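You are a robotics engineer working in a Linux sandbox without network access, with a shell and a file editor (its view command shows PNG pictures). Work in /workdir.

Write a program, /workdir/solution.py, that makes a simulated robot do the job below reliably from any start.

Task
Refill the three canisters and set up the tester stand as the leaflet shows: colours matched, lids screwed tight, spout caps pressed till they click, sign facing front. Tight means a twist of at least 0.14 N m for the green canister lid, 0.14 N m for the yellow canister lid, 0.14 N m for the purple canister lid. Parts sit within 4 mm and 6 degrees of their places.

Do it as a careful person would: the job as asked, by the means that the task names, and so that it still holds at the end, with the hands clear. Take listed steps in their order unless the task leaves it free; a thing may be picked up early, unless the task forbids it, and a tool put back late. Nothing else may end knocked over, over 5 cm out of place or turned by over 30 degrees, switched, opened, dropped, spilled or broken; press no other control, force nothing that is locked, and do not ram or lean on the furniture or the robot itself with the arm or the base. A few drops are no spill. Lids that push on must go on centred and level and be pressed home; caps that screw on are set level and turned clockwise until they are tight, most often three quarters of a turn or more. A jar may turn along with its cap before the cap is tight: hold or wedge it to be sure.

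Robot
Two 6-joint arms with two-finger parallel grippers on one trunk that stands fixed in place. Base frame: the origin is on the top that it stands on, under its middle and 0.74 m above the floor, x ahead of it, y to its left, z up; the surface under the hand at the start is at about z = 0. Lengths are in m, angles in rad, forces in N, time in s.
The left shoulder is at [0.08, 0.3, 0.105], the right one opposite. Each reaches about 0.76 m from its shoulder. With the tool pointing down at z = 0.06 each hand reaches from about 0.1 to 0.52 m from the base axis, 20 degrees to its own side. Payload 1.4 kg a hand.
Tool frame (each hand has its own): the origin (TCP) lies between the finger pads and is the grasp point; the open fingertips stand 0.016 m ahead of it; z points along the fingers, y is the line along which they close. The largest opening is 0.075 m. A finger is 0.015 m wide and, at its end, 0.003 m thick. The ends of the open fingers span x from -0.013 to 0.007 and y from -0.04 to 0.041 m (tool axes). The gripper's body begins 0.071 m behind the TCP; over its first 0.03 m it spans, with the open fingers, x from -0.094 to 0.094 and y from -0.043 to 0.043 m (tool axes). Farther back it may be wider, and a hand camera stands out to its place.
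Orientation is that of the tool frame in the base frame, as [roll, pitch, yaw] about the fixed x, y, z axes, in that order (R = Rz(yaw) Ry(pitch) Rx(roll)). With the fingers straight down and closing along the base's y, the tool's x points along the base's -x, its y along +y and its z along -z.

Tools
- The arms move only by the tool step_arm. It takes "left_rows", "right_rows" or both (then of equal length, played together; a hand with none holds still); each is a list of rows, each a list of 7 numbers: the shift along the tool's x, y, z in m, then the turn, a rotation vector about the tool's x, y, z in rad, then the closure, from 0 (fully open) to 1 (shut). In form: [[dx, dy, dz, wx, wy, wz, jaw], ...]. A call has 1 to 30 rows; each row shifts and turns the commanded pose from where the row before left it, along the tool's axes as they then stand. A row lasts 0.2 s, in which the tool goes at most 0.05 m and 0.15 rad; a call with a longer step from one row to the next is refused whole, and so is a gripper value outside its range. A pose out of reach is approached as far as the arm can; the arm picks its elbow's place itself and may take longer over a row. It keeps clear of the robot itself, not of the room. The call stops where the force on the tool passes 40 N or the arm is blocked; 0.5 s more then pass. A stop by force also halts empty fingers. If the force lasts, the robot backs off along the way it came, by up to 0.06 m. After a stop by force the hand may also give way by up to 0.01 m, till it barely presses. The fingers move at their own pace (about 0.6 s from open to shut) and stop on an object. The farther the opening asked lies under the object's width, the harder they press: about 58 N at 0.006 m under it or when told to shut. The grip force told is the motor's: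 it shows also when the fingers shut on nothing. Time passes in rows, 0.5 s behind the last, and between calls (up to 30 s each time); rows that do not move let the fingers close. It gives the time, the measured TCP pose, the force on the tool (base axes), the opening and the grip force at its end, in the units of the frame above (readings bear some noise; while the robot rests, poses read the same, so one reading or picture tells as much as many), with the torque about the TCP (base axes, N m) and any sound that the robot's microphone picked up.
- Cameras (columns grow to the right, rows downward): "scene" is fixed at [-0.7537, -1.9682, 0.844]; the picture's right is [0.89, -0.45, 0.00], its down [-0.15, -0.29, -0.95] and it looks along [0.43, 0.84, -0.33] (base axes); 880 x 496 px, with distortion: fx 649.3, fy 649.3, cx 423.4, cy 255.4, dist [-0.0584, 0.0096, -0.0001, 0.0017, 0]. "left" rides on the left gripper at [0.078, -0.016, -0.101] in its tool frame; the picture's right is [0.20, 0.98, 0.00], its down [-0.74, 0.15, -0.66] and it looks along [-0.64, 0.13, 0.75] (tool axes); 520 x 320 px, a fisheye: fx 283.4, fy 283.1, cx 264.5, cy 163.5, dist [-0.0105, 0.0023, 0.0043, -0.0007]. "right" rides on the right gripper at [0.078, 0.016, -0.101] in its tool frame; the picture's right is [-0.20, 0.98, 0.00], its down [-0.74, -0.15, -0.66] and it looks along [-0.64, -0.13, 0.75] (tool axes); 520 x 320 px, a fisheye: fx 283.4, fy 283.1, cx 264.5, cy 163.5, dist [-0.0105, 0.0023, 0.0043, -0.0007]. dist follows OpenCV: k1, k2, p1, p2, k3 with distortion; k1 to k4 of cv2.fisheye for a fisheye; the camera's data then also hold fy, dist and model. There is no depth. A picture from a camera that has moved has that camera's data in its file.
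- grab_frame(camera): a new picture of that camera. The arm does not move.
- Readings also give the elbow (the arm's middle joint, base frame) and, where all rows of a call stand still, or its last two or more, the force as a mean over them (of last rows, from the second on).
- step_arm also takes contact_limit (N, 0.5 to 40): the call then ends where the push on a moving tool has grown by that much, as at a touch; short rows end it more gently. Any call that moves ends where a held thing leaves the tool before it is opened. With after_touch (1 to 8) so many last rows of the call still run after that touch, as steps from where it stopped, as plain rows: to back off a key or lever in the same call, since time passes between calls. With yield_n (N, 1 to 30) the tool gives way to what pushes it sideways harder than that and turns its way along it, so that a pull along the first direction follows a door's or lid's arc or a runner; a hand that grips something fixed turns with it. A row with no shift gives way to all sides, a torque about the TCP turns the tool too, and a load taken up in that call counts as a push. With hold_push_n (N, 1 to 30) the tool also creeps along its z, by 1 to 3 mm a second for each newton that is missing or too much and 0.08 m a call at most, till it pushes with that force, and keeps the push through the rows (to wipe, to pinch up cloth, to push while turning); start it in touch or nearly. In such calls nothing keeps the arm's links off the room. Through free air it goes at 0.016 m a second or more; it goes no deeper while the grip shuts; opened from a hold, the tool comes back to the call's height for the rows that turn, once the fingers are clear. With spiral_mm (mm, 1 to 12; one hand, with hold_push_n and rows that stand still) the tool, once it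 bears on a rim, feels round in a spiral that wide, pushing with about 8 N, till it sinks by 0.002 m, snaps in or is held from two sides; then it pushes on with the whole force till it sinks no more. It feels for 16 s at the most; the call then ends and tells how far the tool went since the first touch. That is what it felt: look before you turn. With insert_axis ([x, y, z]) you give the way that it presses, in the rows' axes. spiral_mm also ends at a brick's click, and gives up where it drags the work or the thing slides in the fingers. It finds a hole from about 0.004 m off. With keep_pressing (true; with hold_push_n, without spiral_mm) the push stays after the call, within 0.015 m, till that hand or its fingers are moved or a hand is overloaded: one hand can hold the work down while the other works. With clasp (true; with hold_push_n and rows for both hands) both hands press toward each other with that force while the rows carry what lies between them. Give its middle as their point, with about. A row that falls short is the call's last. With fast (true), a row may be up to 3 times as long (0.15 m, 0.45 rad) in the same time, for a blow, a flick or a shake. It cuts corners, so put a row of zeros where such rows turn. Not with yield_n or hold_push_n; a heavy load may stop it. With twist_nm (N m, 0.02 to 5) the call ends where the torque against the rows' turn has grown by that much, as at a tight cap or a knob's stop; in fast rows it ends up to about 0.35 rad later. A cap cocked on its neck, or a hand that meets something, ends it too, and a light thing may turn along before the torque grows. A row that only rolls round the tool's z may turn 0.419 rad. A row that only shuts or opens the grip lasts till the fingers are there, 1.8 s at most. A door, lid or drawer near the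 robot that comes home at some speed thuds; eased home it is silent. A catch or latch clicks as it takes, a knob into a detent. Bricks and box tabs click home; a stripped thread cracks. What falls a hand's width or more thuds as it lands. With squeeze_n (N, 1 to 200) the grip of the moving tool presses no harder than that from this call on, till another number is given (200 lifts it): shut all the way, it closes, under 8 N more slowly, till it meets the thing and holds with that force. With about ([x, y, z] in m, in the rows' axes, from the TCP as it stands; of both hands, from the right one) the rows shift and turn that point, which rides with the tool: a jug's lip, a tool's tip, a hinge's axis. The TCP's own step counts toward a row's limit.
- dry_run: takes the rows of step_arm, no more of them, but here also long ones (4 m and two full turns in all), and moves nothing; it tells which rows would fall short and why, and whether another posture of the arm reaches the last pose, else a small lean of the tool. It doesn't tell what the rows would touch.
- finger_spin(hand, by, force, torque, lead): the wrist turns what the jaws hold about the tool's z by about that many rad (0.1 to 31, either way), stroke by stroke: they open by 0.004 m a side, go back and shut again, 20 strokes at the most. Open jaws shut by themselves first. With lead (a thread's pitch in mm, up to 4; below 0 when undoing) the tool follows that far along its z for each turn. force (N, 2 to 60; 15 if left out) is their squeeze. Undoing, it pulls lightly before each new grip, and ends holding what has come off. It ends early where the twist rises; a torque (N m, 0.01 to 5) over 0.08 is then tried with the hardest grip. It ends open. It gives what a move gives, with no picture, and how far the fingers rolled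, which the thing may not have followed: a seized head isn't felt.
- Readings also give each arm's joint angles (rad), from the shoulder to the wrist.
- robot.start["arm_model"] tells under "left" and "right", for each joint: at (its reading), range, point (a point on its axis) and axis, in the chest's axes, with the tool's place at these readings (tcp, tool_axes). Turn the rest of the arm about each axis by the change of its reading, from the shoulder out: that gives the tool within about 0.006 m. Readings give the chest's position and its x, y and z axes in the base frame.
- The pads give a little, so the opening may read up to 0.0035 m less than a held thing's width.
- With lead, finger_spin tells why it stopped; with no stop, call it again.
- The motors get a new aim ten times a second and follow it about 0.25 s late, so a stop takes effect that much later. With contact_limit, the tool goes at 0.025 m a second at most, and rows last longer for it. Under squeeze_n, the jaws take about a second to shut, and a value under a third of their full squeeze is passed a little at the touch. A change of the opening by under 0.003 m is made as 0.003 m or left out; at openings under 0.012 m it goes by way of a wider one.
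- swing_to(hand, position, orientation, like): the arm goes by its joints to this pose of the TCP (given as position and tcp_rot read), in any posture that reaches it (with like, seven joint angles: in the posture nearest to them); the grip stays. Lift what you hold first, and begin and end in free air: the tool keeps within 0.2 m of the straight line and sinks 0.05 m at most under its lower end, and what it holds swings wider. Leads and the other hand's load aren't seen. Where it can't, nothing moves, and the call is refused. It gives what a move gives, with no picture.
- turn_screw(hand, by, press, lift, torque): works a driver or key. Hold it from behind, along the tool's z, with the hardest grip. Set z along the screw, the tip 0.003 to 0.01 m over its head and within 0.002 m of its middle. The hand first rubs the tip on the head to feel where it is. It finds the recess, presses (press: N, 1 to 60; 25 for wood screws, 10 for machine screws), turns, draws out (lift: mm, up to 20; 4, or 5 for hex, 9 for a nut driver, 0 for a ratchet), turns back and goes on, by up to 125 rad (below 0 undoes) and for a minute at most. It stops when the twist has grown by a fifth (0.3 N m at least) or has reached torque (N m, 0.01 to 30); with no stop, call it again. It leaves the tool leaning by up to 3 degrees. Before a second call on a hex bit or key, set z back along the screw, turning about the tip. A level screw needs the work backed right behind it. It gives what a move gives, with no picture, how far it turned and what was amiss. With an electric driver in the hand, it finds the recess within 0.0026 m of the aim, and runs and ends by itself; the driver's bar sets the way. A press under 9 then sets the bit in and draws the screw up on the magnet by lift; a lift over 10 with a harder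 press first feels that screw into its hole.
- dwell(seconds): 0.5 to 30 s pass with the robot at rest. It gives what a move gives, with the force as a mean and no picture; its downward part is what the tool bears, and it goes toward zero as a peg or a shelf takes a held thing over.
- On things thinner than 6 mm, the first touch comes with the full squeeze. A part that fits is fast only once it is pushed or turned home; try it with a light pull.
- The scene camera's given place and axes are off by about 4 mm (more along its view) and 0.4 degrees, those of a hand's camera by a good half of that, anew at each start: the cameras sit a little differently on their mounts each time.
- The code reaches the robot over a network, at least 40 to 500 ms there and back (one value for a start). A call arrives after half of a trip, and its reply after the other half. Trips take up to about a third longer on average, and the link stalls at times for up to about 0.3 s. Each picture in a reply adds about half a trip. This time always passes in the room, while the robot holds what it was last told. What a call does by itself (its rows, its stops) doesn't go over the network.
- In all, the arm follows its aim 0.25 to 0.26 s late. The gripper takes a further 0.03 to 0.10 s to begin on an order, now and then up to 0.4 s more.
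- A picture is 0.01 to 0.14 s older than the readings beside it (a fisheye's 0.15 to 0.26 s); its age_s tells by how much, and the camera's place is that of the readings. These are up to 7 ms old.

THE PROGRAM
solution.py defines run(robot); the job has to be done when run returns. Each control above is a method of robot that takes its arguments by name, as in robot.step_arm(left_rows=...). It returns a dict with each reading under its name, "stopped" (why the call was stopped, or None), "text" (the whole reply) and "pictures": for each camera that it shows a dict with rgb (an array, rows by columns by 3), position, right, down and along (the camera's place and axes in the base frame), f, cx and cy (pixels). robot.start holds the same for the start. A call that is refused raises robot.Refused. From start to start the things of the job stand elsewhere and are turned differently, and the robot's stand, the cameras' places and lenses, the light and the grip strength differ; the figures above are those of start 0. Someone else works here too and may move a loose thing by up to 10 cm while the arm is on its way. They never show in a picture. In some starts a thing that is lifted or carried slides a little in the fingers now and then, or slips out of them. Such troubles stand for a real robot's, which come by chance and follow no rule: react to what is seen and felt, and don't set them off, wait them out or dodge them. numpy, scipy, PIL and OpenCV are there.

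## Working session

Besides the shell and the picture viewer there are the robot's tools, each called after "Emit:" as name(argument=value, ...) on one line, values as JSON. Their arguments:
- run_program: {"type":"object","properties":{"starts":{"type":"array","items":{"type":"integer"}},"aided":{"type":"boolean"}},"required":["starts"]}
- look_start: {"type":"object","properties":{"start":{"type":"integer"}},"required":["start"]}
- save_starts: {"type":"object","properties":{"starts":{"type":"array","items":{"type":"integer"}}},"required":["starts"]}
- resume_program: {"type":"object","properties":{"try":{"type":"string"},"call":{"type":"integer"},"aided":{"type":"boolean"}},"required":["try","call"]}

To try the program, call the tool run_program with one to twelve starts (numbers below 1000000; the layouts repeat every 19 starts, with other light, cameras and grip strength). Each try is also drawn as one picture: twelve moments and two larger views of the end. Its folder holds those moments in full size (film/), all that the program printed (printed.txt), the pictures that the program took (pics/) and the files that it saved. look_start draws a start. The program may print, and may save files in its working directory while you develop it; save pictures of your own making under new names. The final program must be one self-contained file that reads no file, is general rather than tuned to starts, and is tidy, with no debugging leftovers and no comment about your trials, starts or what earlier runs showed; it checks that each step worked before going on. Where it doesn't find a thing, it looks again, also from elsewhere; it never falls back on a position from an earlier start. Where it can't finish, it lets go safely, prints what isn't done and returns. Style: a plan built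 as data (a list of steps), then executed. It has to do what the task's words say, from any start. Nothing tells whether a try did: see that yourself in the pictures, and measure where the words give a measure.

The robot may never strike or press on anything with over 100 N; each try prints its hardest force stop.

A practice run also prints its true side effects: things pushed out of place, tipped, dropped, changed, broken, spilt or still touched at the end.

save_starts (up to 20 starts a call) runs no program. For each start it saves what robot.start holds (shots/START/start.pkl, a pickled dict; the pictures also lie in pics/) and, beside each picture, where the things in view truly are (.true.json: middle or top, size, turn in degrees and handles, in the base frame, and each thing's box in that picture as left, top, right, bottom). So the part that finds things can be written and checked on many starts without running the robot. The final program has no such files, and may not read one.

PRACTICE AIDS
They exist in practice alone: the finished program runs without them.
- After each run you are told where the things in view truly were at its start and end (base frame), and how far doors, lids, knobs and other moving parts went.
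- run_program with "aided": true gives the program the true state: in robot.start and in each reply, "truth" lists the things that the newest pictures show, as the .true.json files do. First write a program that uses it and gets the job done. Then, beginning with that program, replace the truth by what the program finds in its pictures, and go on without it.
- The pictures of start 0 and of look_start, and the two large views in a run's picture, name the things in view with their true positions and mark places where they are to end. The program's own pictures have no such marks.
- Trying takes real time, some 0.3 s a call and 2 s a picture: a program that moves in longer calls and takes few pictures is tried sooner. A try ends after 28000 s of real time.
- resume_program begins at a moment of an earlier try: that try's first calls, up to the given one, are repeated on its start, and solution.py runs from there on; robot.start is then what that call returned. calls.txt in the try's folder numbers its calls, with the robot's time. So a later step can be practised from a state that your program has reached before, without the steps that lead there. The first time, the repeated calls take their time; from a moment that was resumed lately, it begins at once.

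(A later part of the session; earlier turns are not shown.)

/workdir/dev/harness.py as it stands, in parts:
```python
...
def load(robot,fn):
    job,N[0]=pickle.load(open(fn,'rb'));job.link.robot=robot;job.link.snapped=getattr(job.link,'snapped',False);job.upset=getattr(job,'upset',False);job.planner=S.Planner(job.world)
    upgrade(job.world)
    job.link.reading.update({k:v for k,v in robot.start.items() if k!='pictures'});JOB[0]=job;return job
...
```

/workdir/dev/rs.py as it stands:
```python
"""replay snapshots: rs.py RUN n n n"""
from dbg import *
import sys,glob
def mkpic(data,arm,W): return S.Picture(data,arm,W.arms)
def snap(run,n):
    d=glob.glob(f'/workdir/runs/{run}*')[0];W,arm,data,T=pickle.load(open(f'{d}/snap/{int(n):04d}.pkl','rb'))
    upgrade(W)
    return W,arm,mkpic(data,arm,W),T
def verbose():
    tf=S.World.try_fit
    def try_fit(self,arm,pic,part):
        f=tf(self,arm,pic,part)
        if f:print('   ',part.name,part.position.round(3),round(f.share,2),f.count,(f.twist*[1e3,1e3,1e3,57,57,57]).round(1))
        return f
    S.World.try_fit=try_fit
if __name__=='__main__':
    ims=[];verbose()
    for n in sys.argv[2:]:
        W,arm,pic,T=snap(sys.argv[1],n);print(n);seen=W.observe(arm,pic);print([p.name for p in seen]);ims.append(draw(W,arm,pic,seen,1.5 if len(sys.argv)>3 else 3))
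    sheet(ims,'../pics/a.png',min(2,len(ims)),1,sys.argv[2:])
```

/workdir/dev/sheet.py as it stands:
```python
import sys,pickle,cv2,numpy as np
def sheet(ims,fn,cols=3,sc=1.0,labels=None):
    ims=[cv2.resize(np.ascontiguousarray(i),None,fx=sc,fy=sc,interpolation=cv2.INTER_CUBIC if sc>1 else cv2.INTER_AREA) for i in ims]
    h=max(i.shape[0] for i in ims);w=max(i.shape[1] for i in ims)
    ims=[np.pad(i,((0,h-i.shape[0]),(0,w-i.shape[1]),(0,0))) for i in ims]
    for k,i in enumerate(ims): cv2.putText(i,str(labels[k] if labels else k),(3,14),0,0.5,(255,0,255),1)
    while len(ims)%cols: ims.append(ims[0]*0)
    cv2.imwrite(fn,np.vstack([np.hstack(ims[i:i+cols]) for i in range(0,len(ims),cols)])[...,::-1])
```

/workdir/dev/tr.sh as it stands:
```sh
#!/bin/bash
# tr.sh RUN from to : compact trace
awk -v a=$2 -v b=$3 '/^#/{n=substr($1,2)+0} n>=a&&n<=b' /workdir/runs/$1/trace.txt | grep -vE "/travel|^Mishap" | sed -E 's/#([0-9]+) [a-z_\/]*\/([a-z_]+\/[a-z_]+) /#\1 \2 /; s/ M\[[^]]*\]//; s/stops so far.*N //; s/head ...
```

Emit:
run_program(starts=[21,23,26,27,30,19], aided=true)

```text
start 21: the program ran to its end; ended at 835 s after 576 calls; force stops 0; side effects: none; picture: runs/026_start21/film.png
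truly, at the start (base frame, m): green wipes canister middle [0.405, 0.139, 0.05], turned -92.0 degrees; green banded wipes roll middle [0.181, -0.502, 0.051], turned -131.0 degrees; yellow wipes canister middle [0.497, 0.226, 0.05], turned -33.0 degrees; yellow banded wipes roll middle [0.252, -0.671, 0.051], turned 139.0 degrees; purple wipes canister middle [0.395, 0.044, 0.05], turned -1.0 degrees; purple banded wipes roll middle [0.172, -0.31, 0.051], turned 149.0 degrees; tester sign middle [0.172, -0.197, 0.028], turned -117.0 degrees; green canister lid middle [0.245, 0.254, 0.012], turned -91.0 degrees; green spout cap middle [0.334, -0.385, 0.007], turned -86.0 degrees; yellow canister lid middle [0.145, 0.015, 0.012], turned -110.0 degrees; yellow spout cap middle [0.321, -0.471, 0.007], turned -27.0 degrees; purple canister lid middle [0.3, 0.144, 0.012], turned -124.0 degrees; purple spout cap middle [0.322, -0.584, 0.007], turned -76.0 degrees; tester stand leaflet middle [0.573, -0.142, 0.133], turned -96.0 degrees; slotted block middle [0.172, -0.197, 0.008], turned -117.0 degrees
truly, at the end (base frame, m): green wipes canister middle [0.336, -0.076, 0.056], turned 19.0 degrees; yellow wipes canister middle [0.335, -0.17, 0.056], turned 60.0 degrees; purple wipes canister middle [0.335, -0.265, 0.056], turned 108.0 degrees; tester sign middle [0.271, -0.171, 0.029], turned -90.0 degrees; green canister lid middle [0.336, -0.076, 0.104], turned 62.0 degrees; green spout cap middle [0.336, -0.076, 0.117], turned -132.0 degrees; yellow canister lid middle [0.335, -0.17, 0.104], turned -63.0 degrees; yellow spout cap middle [0.335, -0.17, 0.117], turned 32.0 degrees; purple canister lid middle [0.335, -0.265, 0.104], turned -153.0 degrees; purple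 spout cap middle [0.335, -0.265, 0.117], turned 13.0 degrees; slotted block middle [0.168, -0.195, 0.008], turned -118.0 degrees; tester stand leaflet middle [0.573, -0.142, 0.133], turned -96.0 degrees
ok 576 ['82:the left arm cannot reach there']

start 23: the program ran to its end; ended at 914 s after 601 calls; force stops 0; side effects: none; picture: runs/026_start23/film.png
truly, at the start (base frame, m): green wipes canister middle [0.431, 0.33, 0.05], turned 20.0 degrees; green banded wipes roll middle [0.366, -0.369, 0.051], turned 17.0 degrees; yellow wipes canister middle [0.407, 0.424, 0.05], turned -23.0 degrees; yellow banded wipes roll middle [0.503, -0.402, 0.051], turned 80.0 degrees; purple wipes canister middle [0.449, 0.22, 0.05], turned -74.0 degrees; purple banded wipes roll middle [0.417, -0.138, 0.051], turned 59.0 degrees; tester sign middle [0.178, -0.021, 0.028], turned -72.0 degrees; green canister lid middle [0.184, 0.354, 0.012], turned -94.0 degrees; green spout cap middle [0.18, -0.19, 0.007], turned -112.0 degrees; yellow canister lid middle [0.226, 0.218, 0.012], turned -107.0 degrees; yellow spout cap middle [0.208, -0.296, 0.007], turned -112.0 degrees; purple canister lid middle [0.321, 0.252, 0.012], turned -98.0 degrees; purple spout cap middle [0.389, -0.234, 0.007], turned -126.0 degrees; black end cap middle [0.315, -0.525, 0.009], turned -98.0 degrees; tester stand leaflet middle [0.607, 0.106, 0.133], turned -94.0 degrees; blue label back middle [0.355, -0.625, 0.009], turned -86.0 degrees
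truly, at the end (base frame, m): green wipes canister middle [0.335, 0.124, 0.056], turned 117.0 degrees; yellow wipes canister middle [0.336, 0.031, 0.056], turned 86.0 degrees; purple wipes canister middle [0.336, -0.066, 0.056], turned 16.0 degrees; tester sign middle [0.27, 0.03, 0.029], turned -90.0 degrees; green canister lid middle [0.335, 0.124, 0.104], turned 149.0 degrees; green spout cap middle [0.335, 0.124, 0.117], turned -66.0 degrees; yellow canister lid middle [0.336, 0.031, 0.104], turned -57.0 degrees; yellow spout cap middle [0.336, 0.031, 0.117], turned -35.0 degrees; purple canister lid middle [0.336, -0.066, 0.104], turned -168.0 degrees; purple spout cap middle [0.336, -0.066, 0.117], turned 159.0 degrees
ok 601 []

start 26: the program ran to its end; ended at 793 s after 594 calls; force stops 0; side effects: none; picture: runs/026_start26/film.png
truly, at the start (base frame, m): green wipes canister middle [0.41, 0.639, 0.05], turned -96.0 degrees; green banded wipes roll middle [0.096, 0.089, 0.051], turned -128.0 degrees; yellow wipes canister middle [0.404, 0.751, 0.05], turned -71.0 degrees; yellow banded wipes roll middle [0.224, 0.005, 0.051], turned 129.0 degrees; purple wipes canister middle [0.377, 0.539, 0.05], turned -89.0 degrees; purple banded wipes roll middle [0.183, 0.202, 0.051], turned 102.0 degrees; tester sign middle [0.2, 0.429, 0.028], turned -89.0 degrees; green canister lid middle [0.27, 0.738, 0.012], turned -104.0 degrees; green spout cap middle [0.293, 0.141, 0.007], turned -116.0 degrees; yellow canister lid middle [0.285, 0.526, 0.012], turned -83.0 degrees; yellow spout cap middle [0.382, 0.125, 0.007], turned -40.0 degrees; purple canister lid middle [0.259, 0.628, 0.012], turned -158.0 degrees; purple spout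 cap middle [0.173, -0.137, 0.007], turned 13.0 degrees; blue label back middle [0.355, -0.325, 0.009], turned -86.0 degrees; pink label back middle [0.44, -0.325, 0.009], turned -96.0 degrees; black end cap middle [0.315, -0.225, 0.009], turned -98.0 degrees
truly, at the end (base frame, m): green wipes canister middle [0.335, 0.425, 0.056], turned 4.0 degrees; yellow wipes canister middle [0.335, 0.33, 0.056], turned 23.0 degrees; purple wipes canister middle [0.335, 0.235, 0.056], turned 60.0 degrees; tester sign middle [0.27, 0.329, 0.029], turned -90.0 degrees; green canister lid middle [0.335, 0.425, 0.104], turned 121.0 degrees; green spout cap middle [0.335, 0.425, 0.117], turned -41.0 degrees; yellow canister lid middle [0.335, 0.33, 0.104], turned -36.0 degrees; yellow spout cap middle [0.335, 0.33, 0.117], turned -56.0 degrees; purple canister lid middle [0.335, 0.235, 0.104], turned -172.0 degrees; purple spout cap middle [0.335, 0.235, 0.117], turned 73.0 degrees; blue label back middle [0.355, -0.325, 0.009], turned -86.0 degrees; orange label back middle [0.27, -0.325, 0.009], turned -87.0 degrees; black end cap middle [0.315, -0.225, 0.009], turned -98.0 degrees; pink label back middle [0.44, -0.325, 0.009], turned -96.0 degrees; slotted block middle [0.198, 0.429, 0.008], turned -89.0 degrees; tester stand leaflet middle [0.597, 0.406, 0.133], turned -95.0 degrees
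ok 594 []

start 27: the program ran to its end; ended at 815 s after 612 calls; force stops 0; side effects: none; picture: runs/026_start27/film.png
truly, at the start (base frame, m): green wipes canister middle [0.488, 0.295, 0.05], turned -89.0 degrees; green banded wipes roll middle [0.468, -0.355, 0.051], turned -46.0 degrees; yellow wipes canister middle [0.485, 0.416, 0.05], turned 148.0 degrees; yellow banded wipes roll middle [0.373, -0.414, 0.051], turned 120.0 degrees; purple wipes canister middle [0.371, 0.273, 0.05], turned -13.0 degrees; purple banded wipes roll middle [0.284, -0.442, 0.051], turned -86.0 degrees; tester sign middle [0.182, 0.106, 0.028], turned -52.0 degrees; green canister lid middle [0.278, 0.418, 0.012], turned -84.0 degrees; green spout cap middle [0.23, -0.116, 0.007], turned 105.0 degrees; yellow canister lid middle [0.171, 0.235, 0.012], turned -121.0 degrees; yellow spout cap middle [0.132, -0.16, 0.007], turned 72.0 degrees; purple canister lid middle [0.262, 0.29, 0.012], turned -93.0 degrees; purple spout cap middle [0.393, -0.283, 0.007], turned -103.0 degrees; black end cap middle [0.315, -0.525, 0.009], turned -98.0 degrees; slotted block middle [0.182, 0.106, 0.008], turned -52.0 degrees; tester stand leaflet middle [0.585, -0.027, 0.133], turned -102.0 degrees
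truly, at the end (base frame, m): green wipes canister middle [0.336, 0.125, 0.056], turned 60.0 degrees; yellow wipes canister middle [0.335, 0.03, 0.056], turned 46.0 degrees; purple wipes canister middle [0.336, -0.065, 0.056], turned 126.0 degrees; tester sign middle [0.269, 0.029, 0.029], turned -90.0 degrees; green canister lid middle [0.336, 0.125, 0.104], turned -52.0 degrees; green spout cap middle [0.336, 0.125, 0.117], turned 132.0 degrees; yellow canister lid middle [0.335, 0.03, 0.104], turned -4.0 degrees; yellow spout cap middle [0.335, 0.03, 0.117], turned 101.0 degrees; black end cap middle [0.315, -0.525, 0.009], turned -98.0 degrees
ok 612 ['259:the yellow lid is not where it was', '262:the yellow lid is not where it was']

start 30: the program ran to its end; ended at 848 s after 585 calls; force stops 0; side effects: none; picture: runs/026_start30/film.png
truly, at the start (base frame, m): green wipes canister middle [0.386, 0.323, 0.05], turned -83.0 degrees; green banded wipes roll middle [0.156, -0.168, 0.051], turned -38.0 degrees; yellow wipes canister middle [0.483, 0.381, 0.05], turned 178.0 degrees; yellow banded wipes roll middle [0.436, 0.065, 0.051], turned -158.0 degrees; purple wipes canister middle [0.447, 0.195, 0.05], turned -18.0 degrees; purple banded wipes roll middle [0.443, -0.192, 0.051], turned 142.0 degrees; tester sign middle [0.187, 0.106, 0.028], turned -87.0 degrees; green canister lid middle [0.203, 0.41, 0.012], turned 0.0 degrees; green spout cap middle [0.342, -0.201, 0.007], turned -65.0 degrees; yellow canister lid middle [0.273, 0.244, 0.012], turned -78.0 degrees; yellow spout cap middle [0.21, -0.279, 0.007], turned 48.0 degrees; purple canister lid middle [0.292, 0.338, 0.012], turned -72.0 degrees; purple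 spout cap middle [0.323, -0.333, 0.007], turned -117.0 degrees; black end cap middle [0.315, -0.525, 0.009], turned -98.0 degrees; slotted block middle [0.187, 0.106, 0.008], turned -87.0 degrees; tester stand leaflet middle [0.614, 0.068, 0.133], turned -89.0 degrees
truly, at the end (base frame, m): green wipes canister middle [0.336, 0.125, 0.056], turned 69.0 degrees; yellow wipes canister middle [0.336, 0.03, 0.056], turned -74.0 degrees; purple wipes canister middle [0.336, -0.066, 0.056], turned 113.0 degrees; tester sign middle [0.27, 0.029, 0.029], turned -90.0 degrees; green canister lid middle [0.336, 0.125, 0.104], turned 109.0 degrees; green spout cap middle [0.336, 0.125, 0.117], turned 167.0 degrees; yellow canister lid middle [0.336, 0.03, 0.104], turned -61.0 degrees; yellow spout cap middle [0.336, 0.03, 0.117], turned 123.0 degrees; purple canister lid middle [0.336, -0.066, 0.104], turned 5.0 degrees; purple spout cap middle [0.336, -0.066, 0.117], turned -72.0 degrees; black end cap middle [0.315, -0.525, 0.009], turned -98.0 degrees
ok 585 ['98:l; the commanded pose is now the measured one', '176:l; the commanded pose is now the measured one']

start 19: the program ran to its end; ended at 749 s after 581 calls; force stops 0; side effects: none; picture: runs/026_start19/film.png
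truly, at the start (base frame, m): green wipes canister middle [0.419, 0.25, 0.05], turned -79.0 degrees; green banded wipes roll middle [0.472, -0.172, 0.051], turned -39.0 degrees; yellow wipes canister middle [0.368, 0.336, 0.05], turned 29.0 degrees; yellow banded wipes roll middle [0.124, -0.173, 0.051], turned 150.0 degrees; purple wipes canister middle [0.427, 0.141, 0.05], turned 10.0 degrees; purple banded wipes roll middle [0.379, -0.338, 0.051], turned -111.0 degrees; tester sign middle [0.187, -0.099, 0.028], turned -91.0 degrees; green canister lid middle [0.167, 0.243, 0.012], turned -91.0 degrees; green spout cap middle [0.225, -0.272, 0.007], turned 65.0 degrees; yellow canister lid middle [0.175, 0.148, 0.012], turned -103.0 degrees; yellow spout cap middle [0.263, -0.422, 0.007], turned -73.0 degrees; purple canister lid middle [0.256, 0.239, 0.012], turned -106.0 degrees; purple spout cap middle [0.23, -0.548, 0.007], turned 95.0 degrees; slotted block middle [0.187, -0.099, 0.008], turned -91.0 degrees; tester stand leaflet middle [0.621, -0.05, 0.133], turned -89.0 degrees; black end cap middle [0.315, -0.625, 0.009], turned -98.0 degrees
truly, at the end (base frame, m): green wipes canister middle [0.336, 0.026, 0.056], turned 57.0 degrees; yellow wipes canister middle [0.336, -0.069, 0.056], turned 107.0 degrees; purple wipes canister middle [0.335, -0.165, 0.056], turned 105.0 degrees; tester sign middle [0.27, -0.069, 0.029], turned -90.0 degrees; green canister lid middle [0.336, 0.026, 0.104], turned -164.0 degrees; green spout cap middle [0.336, 0.026, 0.117], turned 141.0 degrees; yellow canister lid middle [0.336, -0.069, 0.104], turned -85.0 degrees; yellow spout cap middle [0.336, -0.069, 0.117], turned 91.0 degrees; purple canister lid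 middle [0.335, -0.165, 0.104], turned -101.0 degrees; purple spout cap middle [0.335, -0.165, 0.117], turned -161.0 degrees
ok 581 ['105:the green roll is not where it was']
```

```bash
cd /workdir/dev; cat > fin.py <<'E'
"""final truth of aided runs: fin.py RUNPREFIX"""
from dbg import *
import sys,glob
for d in sorted(glob.glob(f'/workdir/runs/{sys.argv[1]}*')):
    L=pickle.load(open(d+'/log.pkl','rb'));T={}
    for l in L:
        for t in l[3].get('truth',[]):T[t['name']]=t
    s=T['tester sign'];print(d[-11:],len(L),'sign',s['centre'],s['yaw'],s['tilt'],'caps',[(T[f'{c} spout cap']['centre'][2]) for c in S.COLOURS],'lids',[(T[f'{c} canister lid']['centre'][2],T[f'{c} canister lid']['tilt']) for c in S.COLOURS],'rolls',[T[f'{c} banded wipes roll']['centre'][2] for c in S.COLOURS])
E
python3 fin.py 026; ./tr.sh 026_start30 94 104 200; ./tr.sh 026_start30 173 181 200; ./tr.sh 026_start21 79 86; ./tr.sh 026_start27 256 266; grep -c REFIT ../runs/026*/trace.txt
```

```text
026_start19 581 sign [0.27, -0.069, 0.029] -90.0 0 caps [0.117, 0.117, 0.117] lids [(0.104, 0), (0.104, 0), (0.104, 0)] rolls [0.061, 0.061, 0.061]
026_start21 576 sign [0.271, -0.171, 0.029] -90.0 2 caps [0.117, 0.117, 0.117] lids [(0.104, 0), (0.104, 0), (0.104, 0)] rolls [0.061, 0.061, 0.061]
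026_start23 601 sign [0.27, 0.03, 0.029] -90.0 0 caps [0.117, 0.117, 0.117] lids [(0.104, 0), (0.104, 0), (0.104, 0)] rolls [0.061, 0.061, 0.061]
026_start26 594 sign [0.27, 0.329, 0.029] -90.0 0 caps [0.117, 0.117, 0.117] lids [(0.104, 0), (0.104, 0), (0.104, 0)] rolls [0.061, 0.061, 0.061]
026_start27 612 sign [0.269, 0.029, 0.029] -90.0 2 caps [0.117, 0.117, 0.117] lids [(0.104, 0), (0.104, 0), (0.104, 0)] rolls [0.061, 0.061, 0.061]
026_start30 585 sign [0.27, 0.029, 0.029] -90.0 1 caps [0.117, 0.117, 0.117] lids [(0.104, 0), (0.104, 0), (0.104, 0)] rolls [0.061, 0.061, 0.061]
#94 look l d0.4/0.21 [pcan yrol] true[0.447, 0.195, 0.05] tilt0
#95 grip/set_gap 1 {'squeeze_n': 18} l p[451.1 195.1 76. ] F[ 0. -1. 0.] g52.2/14.3 
#96 take/move 2 l p[450.9 195. 123.6] F[-0. -0. -2.] g52.6/0.1 
#97 look l d0.4/0.04 [gcan yrol] held[-4.8 0.  4.3] true[0.45, 0.197, 0.052] tilt5
   REFIT purple canister False
!! TROUBLE the left arm was stopped in row 1 (left hand): the held thing left the tool; the commanded pose is now the measured one
#99 recover/set_gap 1 l p[449.5 194.5 132.8] F[-0. 0. -1.] g74.9/0.1 
#100 recover/press 2 l p[448.4 195. 194.3] F[-4. 1. -3.] g74.9/0.0 
   REFIT purple canister False
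#102 look l d1.1/0.36 [ sta plid gcan ycan yrol prol gcap pcan] true[0.444, 0.193, 0.05] tilt0
#104 look l d1.4/0.33 [pcan yrol] true[0.444, 0.193, 0.05] tilt0
#173 steer/move 1 r p[ 450.7 -195.2  80.7] F[ 0. -1. 2.] g72.0/0.1 
#174 look r d0.5/0.04 [prol] true[0.443, -0.192, 0.051] tilt0
#175 grip/set_gap 1 {'squeeze_n': 14} r p[ 451.1 -193.6  78.8] F[-1. -1. 2.] g43.2/16.6 
#176 take/move 2 r p[ 451. -194.2 133.4] F[-0. 1. -0.] g33.8/0.1 stopped in row 2 (right hand): the held thing left the tool; the commanded pose is now the measured one
!! TROUBLE the right arm was stopped in row 2 (right hand): the held thing left the tool; the commanded pose is now the measured one
#177 recover/set_gap 1 r p[ 451.1 -194.5 133.1] F[ 0. 0. -0.] g74.5/0.1 
#178 recover/press 2 r p[ 449.7 -194.3 192.2] F[-6. -2. -4.] g74.5/0.2 
#180 look r d1.3/0.16 [ sta ylid gcan ycan pcan gcap pcap rsig prol] true[0.44, -0.19, 0.051] tilt0
#79 insert/move 1 {'contact_limit': 10} l p[ 325.5 -167.3  84.1] F[ 2. -4. 5.] g51.8/15.2 
#80 look l d1.1/0.19 [ sta gcan ycan grol yrol prol gcap ycap pcap] seat[0.8 0.5 1.7] tilt[0. 0.2] held[-4.7 0.3 4.5] true[0.337, -0.17, 0.056] tilt0
#81 let_go/set_gap 1 l p[ 326.3 -166.7  83.6] F[-1. 1. 0.] g66.9/0.0 
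#82 look l d0.9/0.14 [ sta gcan ycan grol yrol prol gcap ycap pcap] seat[-0.3 0.4 1.2] tilt[0.1 0.3] true[0.337, -0.17, 0.056] tilt0
!! TROUBLE the left arm cannot reach there
#83 recover/press 1 l p[ 327.6 -167.1 129.1] F[-4. 7. -3.] g66.9/0.1 
== place ['purple canister'] after call 83 t=137
#86 look r d2.1/0.13 [glid plid pcan] true[0.395, 0.044, 0.05] tilt0
#256 screw/move 2 l p[336.8 126.5 157.6] F[-2. 1. -3.] g75.0/0.1 
#257 look l d1.5/0.29 [ sta glid ylid plid ycan] seat[ 0. -0.3 -5.2] tilt[-0.2 -0.1] true[0.336, 0.125, 0.104] tilt0
== place ['yellow lid'] after call 257 t=361
#259 look l d1.5/0.51 [ sta glid plid rsig ylid] true[0.173, 0.296, 0.012] tilt0
!! TROUBLE the yellow lid is not where it was
#260 recover/press 2 l p[176. 240.4 125.1] F[-1. 1. -3.] g75.0/0.1 
#262 look l d0.4/0.21 [ sta plid ylid] true[0.175, 0.333, 0.012] tilt0
!! TROUBLE the yellow lid is not where it was
#263 recover/press 1 l p[174.6 269.1 106. ] F[-1. -1. -1.] g75.0/0.0 
#265 look l d0.3/0.20 [ylid plid] true[0.175, 0.333, 0.012] tilt0
#266 approach/move 2 l p[182.5 335.7 21.2] F[-0. 0. 1.] g75.0/0.1 
../runs/026_start19/trace.txt:0
../runs/026_start21/trace.txt:0
../runs/026_start23/trace.txt:0
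../runs/026_start26/trace.txt:17
../runs/026_start27/trace.txt:0
../runs/026_start30/trace.txt:2
```

```bash
cd /workdir/dev && n=$(grep -B1 "REFIT sign" ../runs/026_start26/trace.txt | grep look | awk '{print substr($1,2)}' | tr '\n' ' '); echo $n; grep -n "REFIT" ../runs/026_start26/trace.txt | cut -c1-80 | head -20; set -- $n; python3 rs.py 026_start26 $1 $2 $3 $5 | grep -v "lid\|cap\|roll\|canis"; ./tr.sh 026_start26 535 600 150
```

```text
532 535 539 542 546 549 554 557 561 564 568 571 575 578 582 585 589
553:   REFIT sign False
557:   REFIT sign False
562:   REFIT sign False
566:   REFIT sign False
571:   REFIT sign False
575:   REFIT sign False
581:   REFIT sign False
585:   REFIT sign False
590:   REFIT sign False
594:   REFIT sign False
599:   REFIT sign False
603:   REFIT sign False
608:   REFIT sign False
612:   REFIT sign False
617:   REFIT sign False
621:   REFIT sign False
626:   REFIT sign False
532
    stand [ 0.34   0.327 -0.   ] 0.86 81 [ 0.6  0.1  2.2  0.3 -0.3 -0.1]
535
    stand [ 0.34   0.327 -0.   ] 0.66 65 [ 0.2 -1.5 -1.7 -0.1  0.  -0.2]
539
    stand [ 0.34   0.327 -0.   ] 0.74 70 [-2.4  1.6  0.   0.2  0.2  0.1]
546
    stand [ 0.34   0.327 -0.   ] 0.85 62 [-1.8  2.  -1.1  0.1  0.3  0.1]
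#535 look l d3.4/0.48 [ sta ylid] seat[-1.2 2. 24.5] tilt[0.2 0. ] held[-1.1 -0.  5.5] true[0.27, 0.332, 0.053] tilt0
   REFIT sign False
#536 steer/move 1 l p[275. 326.6 71.4] F[-1. 1. 1.] g2.0/38.2 
#537 slot_in/move 1 l p[274.9 327.6 63.5] F[2. 1. 9.] g2.0/38.5 
#538 slot_in/press 2 l p[273.5 332.5 76.8] F[-1. -0. -3.] g2.0/38.3 
#539 look l d1.9/0.36 [ sta ylid] seat[-0.4 8. 22.3] tilt[ 1.5 -4.7] held[-1.1 0.  5.2] true[0.27, 0.337, 0.052] tilt5
   REFIT sign False
#540 steer/move 1 l p[278.1 332.9 80. ] F[ 0. 1. -0.] g2.0/38.3 
#541 steer/move 1 l p[277.9 333.8 79.7] F[0. 1. 0.] g2.0/38.3 
#542 look l d0.4/0.11 [ sta glid ylid] seat[ 2.9 11.8 25.8] tilt[-0.1 -5.7] held[-1.1 0.  5.2] true[0.273, 0.339, 0.055] tilt6
   REFIT sign False
#543 steer/move 1 l p[279.5 334.  78. ] F[2. 1. 1.] g2.0/38.2 
#544 steer/move 1 l p[278.5 334.  75.5] F[0. 1. 2.] g2.0/38.1 
#545 slot_in/move 27 l p[275.9 312.7 62.6] F[-2. -2. 10.] g2.0/38.6 
#546 look l d1.1/0.32 [ sta ylid] seat[ 3.8 -18.3  8.8] tilt[-1.8 3.8] held[-1.1 0.  5.2] true[0.273, 0.314, 0.039] tilt2
   REFIT sign False
#547 slot_in/press 1 l p[273.4 308.9 77.2] F[-1. 0. -1.] g2.0/38.8 
#548 slot_in/press 1 l p[272.3 323.4 73.4] F[-2. -1. -1.] g2.0/38.5 
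#549 look l d1.1/0.26 [ sta ylid] seat[-4. -4.2 18.7] tilt[1.1 0.4] held[-1.1 0.  5.2] true[0.266, 0.329, 0.049] tilt4
   REFIT sign False
#550 steer/move 1 l p[275.1 327.9 72.6] F[ 1. -1. -0.] g2.0/38.3 
#551 steer/move 1 l p[274.6 327.6 69.9] F[2. 0. 0.] g2.0/37.9 
#552 slot_in/move 1 l p[276.7 325.9 63.4] F[3. 1. 6.] g2.0/38.6 
#553 slot_in/press 2 l p[272.5 331.5 76.5] F[-1. 0. -1.] g2.0/38.4 
#554 look l d1.8/0.53 [ sta glid ylid] seat[-3.  9.9 22.6] tilt[ 1.4 -4.8] held[-1.1 0.  5.2] true[0.267, 0.34, 0.052] tilt7
   REFIT sign False
#555 steer/move 1 l p[275.5 332.5 79.6] F[-0. 0. -1.] g2.0/38.5 
#556 steer/move 1 l p[277. 333.2 79. ] F[-1. 0. -2.] g2.0/37.9 
#557 look l d1.0/0.26 [ sta glid ylid] seat[ 2.1 12.7 25.6] tilt[ 0.2 -6. ] held[-1.1 0.  5.2] true[0.272, 0.341, 0.056] tilt8
   REFIT sign False
#558 steer/move 1 l p[282.6 336.2 79.3] F[0. 1. 1.] g2.0/38.4 
#559 steer/move 1 l p[279.2 334.7 75. ] F[-1. 1. 2.] g2.0/37.8 
#560 slot_in/move 27 l p[276.5 314.7 62.5] F[-0. -2. 9.] g2.0/38.3 
#561 look l d2.1/0.51 [ sta ylid] seat[ 3.8 -17.8  8.6] tilt[-1.8 4.2] held[-1.1 0.  5.2] true[0.273, 0.315, 0.039] tilt2
   REFIT sign False
#562 slot_in/press 1 l p[272.7 309.8 75.6] F[-1. 0. -2.] g2.0/38.7 
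#563 slot_in/press 1 l p[271.6 323.9 72.1] F[ 0. -1. 0.] g2.0/38.8 
#564 look l d1.1/0.27 [ sta ylid] seat[-4.2 -4.6 17.6] tilt[1.1 0.7] held[-1.1 0.  5.2] true[0.266, 0.329, 0.047] tilt4
   REFIT sign False
#565 steer/move 1 l p[275. 326.6 71.6] F[ 0. 0. -1.] g2.0/39.3 
#566 slot_in/move 1 l p[280. 327.5 62.1] F[2. 0. 2.] g2.0/39.4 
#567 slot_in/press 2 l p[274.5 331.7 75.2] F[-1. 0. -2.] g2.0/39.1 
#568 look l d3.2/0.71 [ sta glid ylid] seat[-0.2 12.1 23. ] tilt[ 1.2 -5.1] held[-1.1 0.  3.9] true[0.269, 0.342, 0.052] tilt9
   REFIT sign False
#569 steer/move 1 l p[275.5 333.2 77.6] F[-1. 1. -2.] g2.0/38.6 
#570 steer/move 1 l p[277.9 334.3 79.6] F[ 0. 0. -1.] g2.0/38.7 
#571 look l d0.9/0.24 [ sta glid ylid] seat[ 2.6 12.3 26.9] tilt[-0.2 -6. ] held[-1.1 0.  3.9] true[0.272, 0.342, 0.056] tilt10
   REFIT sign False
#572 steer/move 1 l p[280.7 335.2 78.1] F[2. 1. 2.] g2.0/39.3 
#573 steer/move 1 l p[278.5 333.8 74.9] F[0. 1. 3.] g2.0/39.1 
#574 slot_in/move 27 l p[279.7 318.3 53.9] F[-1. -2. 5.] g2.0/33.9 
#575 look l d1.5/0.37 [ sta ylid] seat[ 7.8 -12.3  1.6] tilt[-2.4 2.8] held[-1.1 0.  3.9] true[0.277, 0.32, 0.031] tilt3
   REFIT sign False
#576 slot_in/press 1 l p[277.6 314.7 67.4] F[ 1. -1. -0.] g2.0/33.4 
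#577 slot_in/press 1 l p[269.5 322.3 67.1] F[-1. -0. -2.] g2.0/33.5 
#578 look l d0.3/0.06 [ sta ylid] seat[-6.5 -5. 14. ] tilt[1.6 0.5] held[-1.1 0.  3.9] true[0.264, 0.327, 0.043] tilt2
   REFIT sign False
#579 steer/move 1 l p[273.3 327.4 70.4] F[ 2. -0. -1.] g2.0/33.7 
#580 slot_in/move 1 l p[277.7 328.1 62.7] F[2. 1. 6.] g2.0/34.0 
#581 slot_in/press 2 l p[272.7 331.  76.2] F[ 0. 1. -3.] g2.0/33.6 
#582 look l d1.7/0.42 [ sta glid ylid] seat[-3.1 9.5 22.8] tilt[ 1.7 -4.8] held[-1.1 0.  4.5] true[0.267, 0.339, 0.053] tilt6
   REFIT sign False
#583 steer/move 1 l p[275.5 333.6 77.8] F[-0. -0. -2.] g2.0/34.1 
#584 steer/move 1 l p[277.4 332.7 77.8] F[-1. 1. -2.] g2.0/34.1 
#585 look l d0.9/0.22 [ sta glid ylid] seat[ 1.6 11.6 24.9] tilt[ 0.3 -6. ] held[-1.1 0.  4.5] true[0.271, 0.339, 0.055] tilt7
   REFIT sign False
#586 steer/move 1 l p[281.8 335.5 78. ] F[3. 1. 2.] g2.0/33.8 
#587 steer/move 1 l p[277.9 334.  74. ] F[2. 0. 2.] g2.0/34.2 
#588 slot_in/move 27 l p[274.5 326.1 51.8] F[-0. 0. 3.] g2.0/33.5 
#589 look l d0.4/0.14 [ sta ylid] seat[ 0.3 -1.3 -1.6] tilt[-0.2 0.4] held[-1.1 0.  4.5] true[0.27, 0.329, 0.029] tilt0
   REFIT sign False
#590 let_go/set_gap 1 l p[275. 326.5 51.3] F[2. 1. 1.] g17.0/0.1 
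#591 look l d0.4/0.27 [ sta ylid rsig] seat[-0.1 -0.2 0. ] tilt[-1.1 -0. ] true[0.271, 0.329, 0.029] tilt1
#592 let_go/move 1 l p[273.6 325.9 81. ] F[-0. -1. -2.] g17.0/0.0 
#593 look l d2.3/0.17 [ sta ylid rsig] seat[-0.1 -0.1 -0. ] tilt[-1. -0.] true[0.27, 0.329, 0.029] tilt1
== straighten ['sign'] after call 593 t=786
== stand_back [] after call 593 t=786
```

View /workdir/pics/a.png

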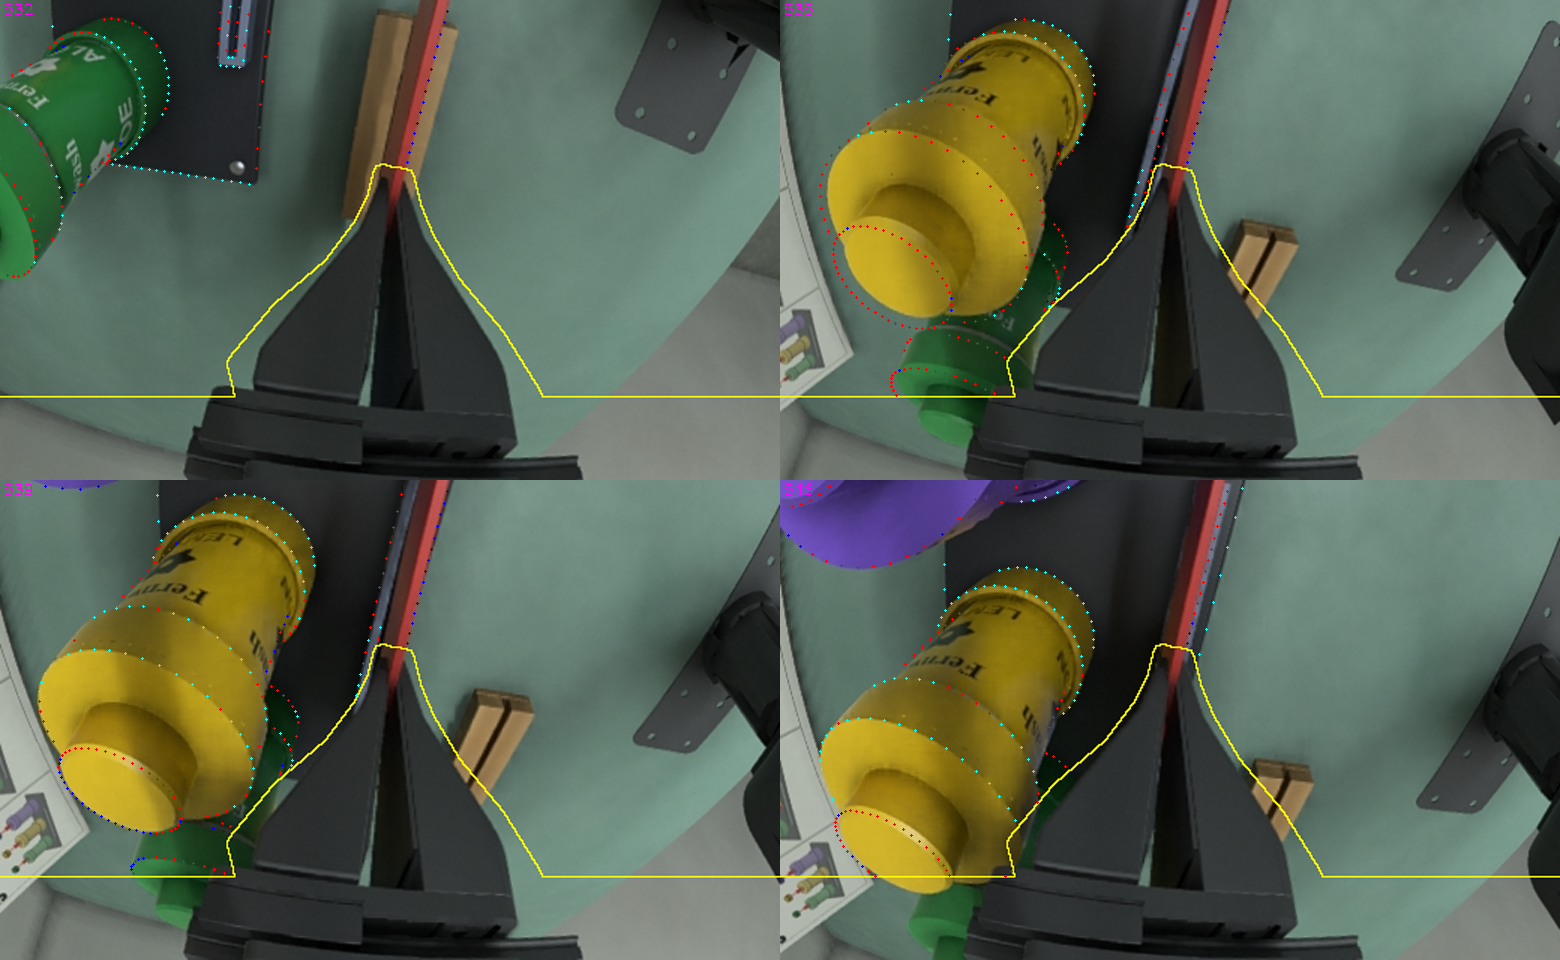

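```bash
cd /workdir/dev && for r in ../runs/026*; do echo $r; grep -A1 "slot_in/move 2[0-9]" $r/trace.txt | grep -v "^--" | sed -E 's/ M\[[^]]*\]//; s/head pan[^]]*\]//; s/#([0-9]+) [a-z_\/]*\/([a-z_]+\/[a-z_]+) /#\1 /' | cut -c1-150; grep "== place .'sign" $r/trace.txt; done; cat ex.py
```

```text
../runs/026_start19
#535 27 r p[258.1 -78.5 62.6] F[-0. -3. 6.] g2.1/35.6 
#536 look r d2.0/0.39 [ sta ylid plid rsig] seat[ 3. -11.3  9.6] tilt[-0.7 1.6] held[-1.2 -0.1 5.4] true[0.273, -0.081, 0.039] tilt1
#550 27 r p[256.8 -75.7 57.3] F[1. 0. 6.] g2.1/35.1 
#551 look r d1.2/0.24 [ sta ylid plid ycan rsig] seat[ 0.3 -7.3 3.7] tilt[0.6 1.3] held[-1.3 -0.1 5.7] true[0.27, -0.078, 0.034] tilt4
#565 27 r p[257.1 -69.3 54. ] F[-0. 0. 3.] g2.1/35.6 
#566 look r d0.7/0.21 [ sta ylid rsig] seat[0.5 0.6 0.8] tilt[ 0.1 -0.1] held[-1.3 -0.1 4.9] true[0.27, -0.07, 0.03] tilt1
== place ['sign'] after call 514 t=680
../runs/026_start21
#540 27 l p[ 265.1 -168.2  62.2] F[ 2. -3. 4.] g1.9/49.3 
#541 look l d1.6/0.31 [ sta ylid ycan rsig] seat[ 4.5 0.2 11.2] tilt[-0.9 0.8] held[-2.3 0.3 3.6] true[0.274, -0.171, 0.04] tilt2
#555 27 l p[ 265. -171.6  61.9] F[ 1. -3. 7.] g2.1/50.2 
#556 look l d1.0/0.21 [ sta ylid ycan rsig] seat[ 3.2 -3.9 12.6] tilt[-0.5 1.3] held[-1.7 0.3 2.5] true[0.273, -0.176, 0.041] tilt2
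#570 27 l p[ 262.7 -168.  51. ] F[ 0. -2. 2.] g2.1/50.0 
#571 look l d1.1/0.15 [ sta ycan rsig] seat[-0.4 2.3 -2. ] tilt[ 1.2 -0.7] held[-0.1 0.3 3.9] true[0.27, -0.171, 0.029] tilt1
== place ['sign'] after call 518 t=758
../runs/026_start23
#570 27 l p[271.2 33.5 63.8] F[-2. 3. 4.] g2.1/36.8 
#571 look l d1.5/0.29 [ sta glid ylid rsig] seat[ 3.3 -1.4 10.8] tilt[-1.3 1.4] held[-0.7 0.2 4.8] true[0.273, 0.03, 0.04] tilt1
#585 27 l p[270.6 34.7 53.7] F[0. 0. 1.] g2.1/36.3 
#586 look l d0.7/0.13 [ sta glid ylid rsig] seat[ 0.4 0.6 -1.2] tilt[ 0.3 -0.4] held[-0.7 0.2 5.8] true[0.27, 0.03, 0.029] tilt1
== place ['sign'] after call 545 t=838
../runs/026_start26
#545 27 l p[275.9 312.7 62.6] F[-2. -2. 10.] g2.0/38.6 
#546 look l d1.1/0.32 [ sta ylid] seat[ 3.8 -18.3  8.8] tilt[-1.8 3.8] held[-1.1 0.  5.2] true[0.273, 0.314, 0.039] tilt2
#560 27 l p[276.5 314.7 62.5] F[-0. -2. 9.] g2.0/38.3 
#561 look l d2.1/0.51 [ sta ylid] seat[ 3.8 -17.8  8.6] tilt[-1.8 4.2] held[-1.1 0.  5.2] true[0.273, 0.315, 0.039] tilt2
#574 27 l p[279.7 318.3 53.9] F[-1. -2. 5.] g2.0/33.9 
#575 look l d1.5/0.37 [ sta ylid] seat[ 7.8 -12.3  1.6] tilt[-2.4 2.8] held[-1.1 0.  3.9] true[0.277, 0.32, 0.031] tilt3
#588 27 l p[274.5 326.1 51.8] F[-0. 0. 3.] g2.0/33.5 
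#589 look l d0.4/0.14 [ sta ylid] seat[ 0.3 -1.3 -1.6] tilt[-0.2 0.4] held[-1.1 0.  4.5] true[0.27, 0.329, 0.029] tilt0
== place ['sign'] after call 523 t=699
../runs/026_start27
#562 27 l p[275.5 43.4 65.5] F[1. 0. 4.] g2.0/34.5 
#563 look l d1.6/0.33 [ sta glid ylid rsig] seat[4.5 8.5 8.1] tilt[-0.9 -0.8] held[-2.5 0.1 8.8] true[0.274, 0.037, 0.039] tilt0
#576 27 l p[275.  42.8 64.7] F[ 2. -2. 6.] g2.0/34.1 
#577 look l d1.7/0.35 [ sta glid ylid rsig] seat[3.8 7.6 8.4] tilt[-0.6 -0.8] held[-2.6 0.2 8.1] true[0.273, 0.036, 0.039] tilt0
#591 27 l p[273.8 40.6 61.4] F[-1. 0. 0.] g2.0/34.0 
#592 look l d2.8/0.67 [ sta glid ylid rsig] seat[1. 8. 4.8] tilt[ 0.1 -1.1] held[-2.7 0.2 7.1] true[0.27, 0.035, 0.034] tilt4
#606 27 l p[273.8 37.6 55.7] F[0. 0. 2.] g2.0/34.1 
#607 look l d0.8/0.13 [ sta glid ylid rsig] seat[0.7 0.3 0.2] tilt[0.2 0.5] held[-2.7 0.2 6.8] true[0.27, 0.03, 0.03] tilt1
== place ['sign'] after call 538 t=730
../runs/026_start30
#579 27 l p[281.1 29.2 62.4] F[-0. -1. 2.] g1.8/35.4 
#580 look l d0.8/0.16 [ sta glid ylid rsig] seat[ 0.5 -1.7 1. ] tilt[0.1 0.5] held[-1. -0.3 13. ] true[0.27, 0.029, 0.03] tilt1
== place ['sign'] after call 558 t=806
from harness import *
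import harness as H
K=np.array([80,80,80,10,10,10.])
def aimq(arm): return arm.solve(arm.base_error()@arm.aim@S.twist_pose(arm.errors[S.TOOL]),-1)+arm.errors[S.OFFSETS]+arm.errors[S.PLAY]
def wrench(arm,point):
    _,piv,ax=arm.chain(arm.joints+arm.errors[S.OFFSETS]);J=np.vstack([np.cross(ax,point-piv).T,ax.T])
    return np.linalg.solve(J.T,K*(aimq(arm)-arm.joints))
def pressing(arm,tool,point,w):
    q=arm.solve(tool,-.2);_,piv,ax=arm.chain(q+arm.errors[S.OFFSETS]);J=np.vstack([np.cross(ax,point-piv).T,ax.T])
    return arm.chain(q+J.T@np.array(w,float)/K)[0]
def tr(*names):
    return ' | '.join(f"{n[:1]+n.split()[-1][:3]} z{H.TRUTH[n]['centre'][2]} y{H.TRUTH[n]['yaw']} t{H.TRUTH[n]['tilt']}" for n in names if n in H.TRUTH)
def peek(job,arm): job.link.call('grab_frame',camera=arm.side)
def stroke(P,arm,lid,lean):
    ok=[];T=S.grips_on(lid,lid.pose,lean)
    for tool in T:
        q=arm.solve(tool,0.08);ok.append(q)
    best=[];n=len(ok)
    for i in range(n):
        r=[]
        while len(r)<n and ok[(i-len(r))%n] is not None and (not r or abs(ok[(i-len(r))%n]-ok[r[-1]]).max()<1): r.append((i-len(r))%n)
        if len(r)>len(best):best=r
    return [T[i] for i in best]
```

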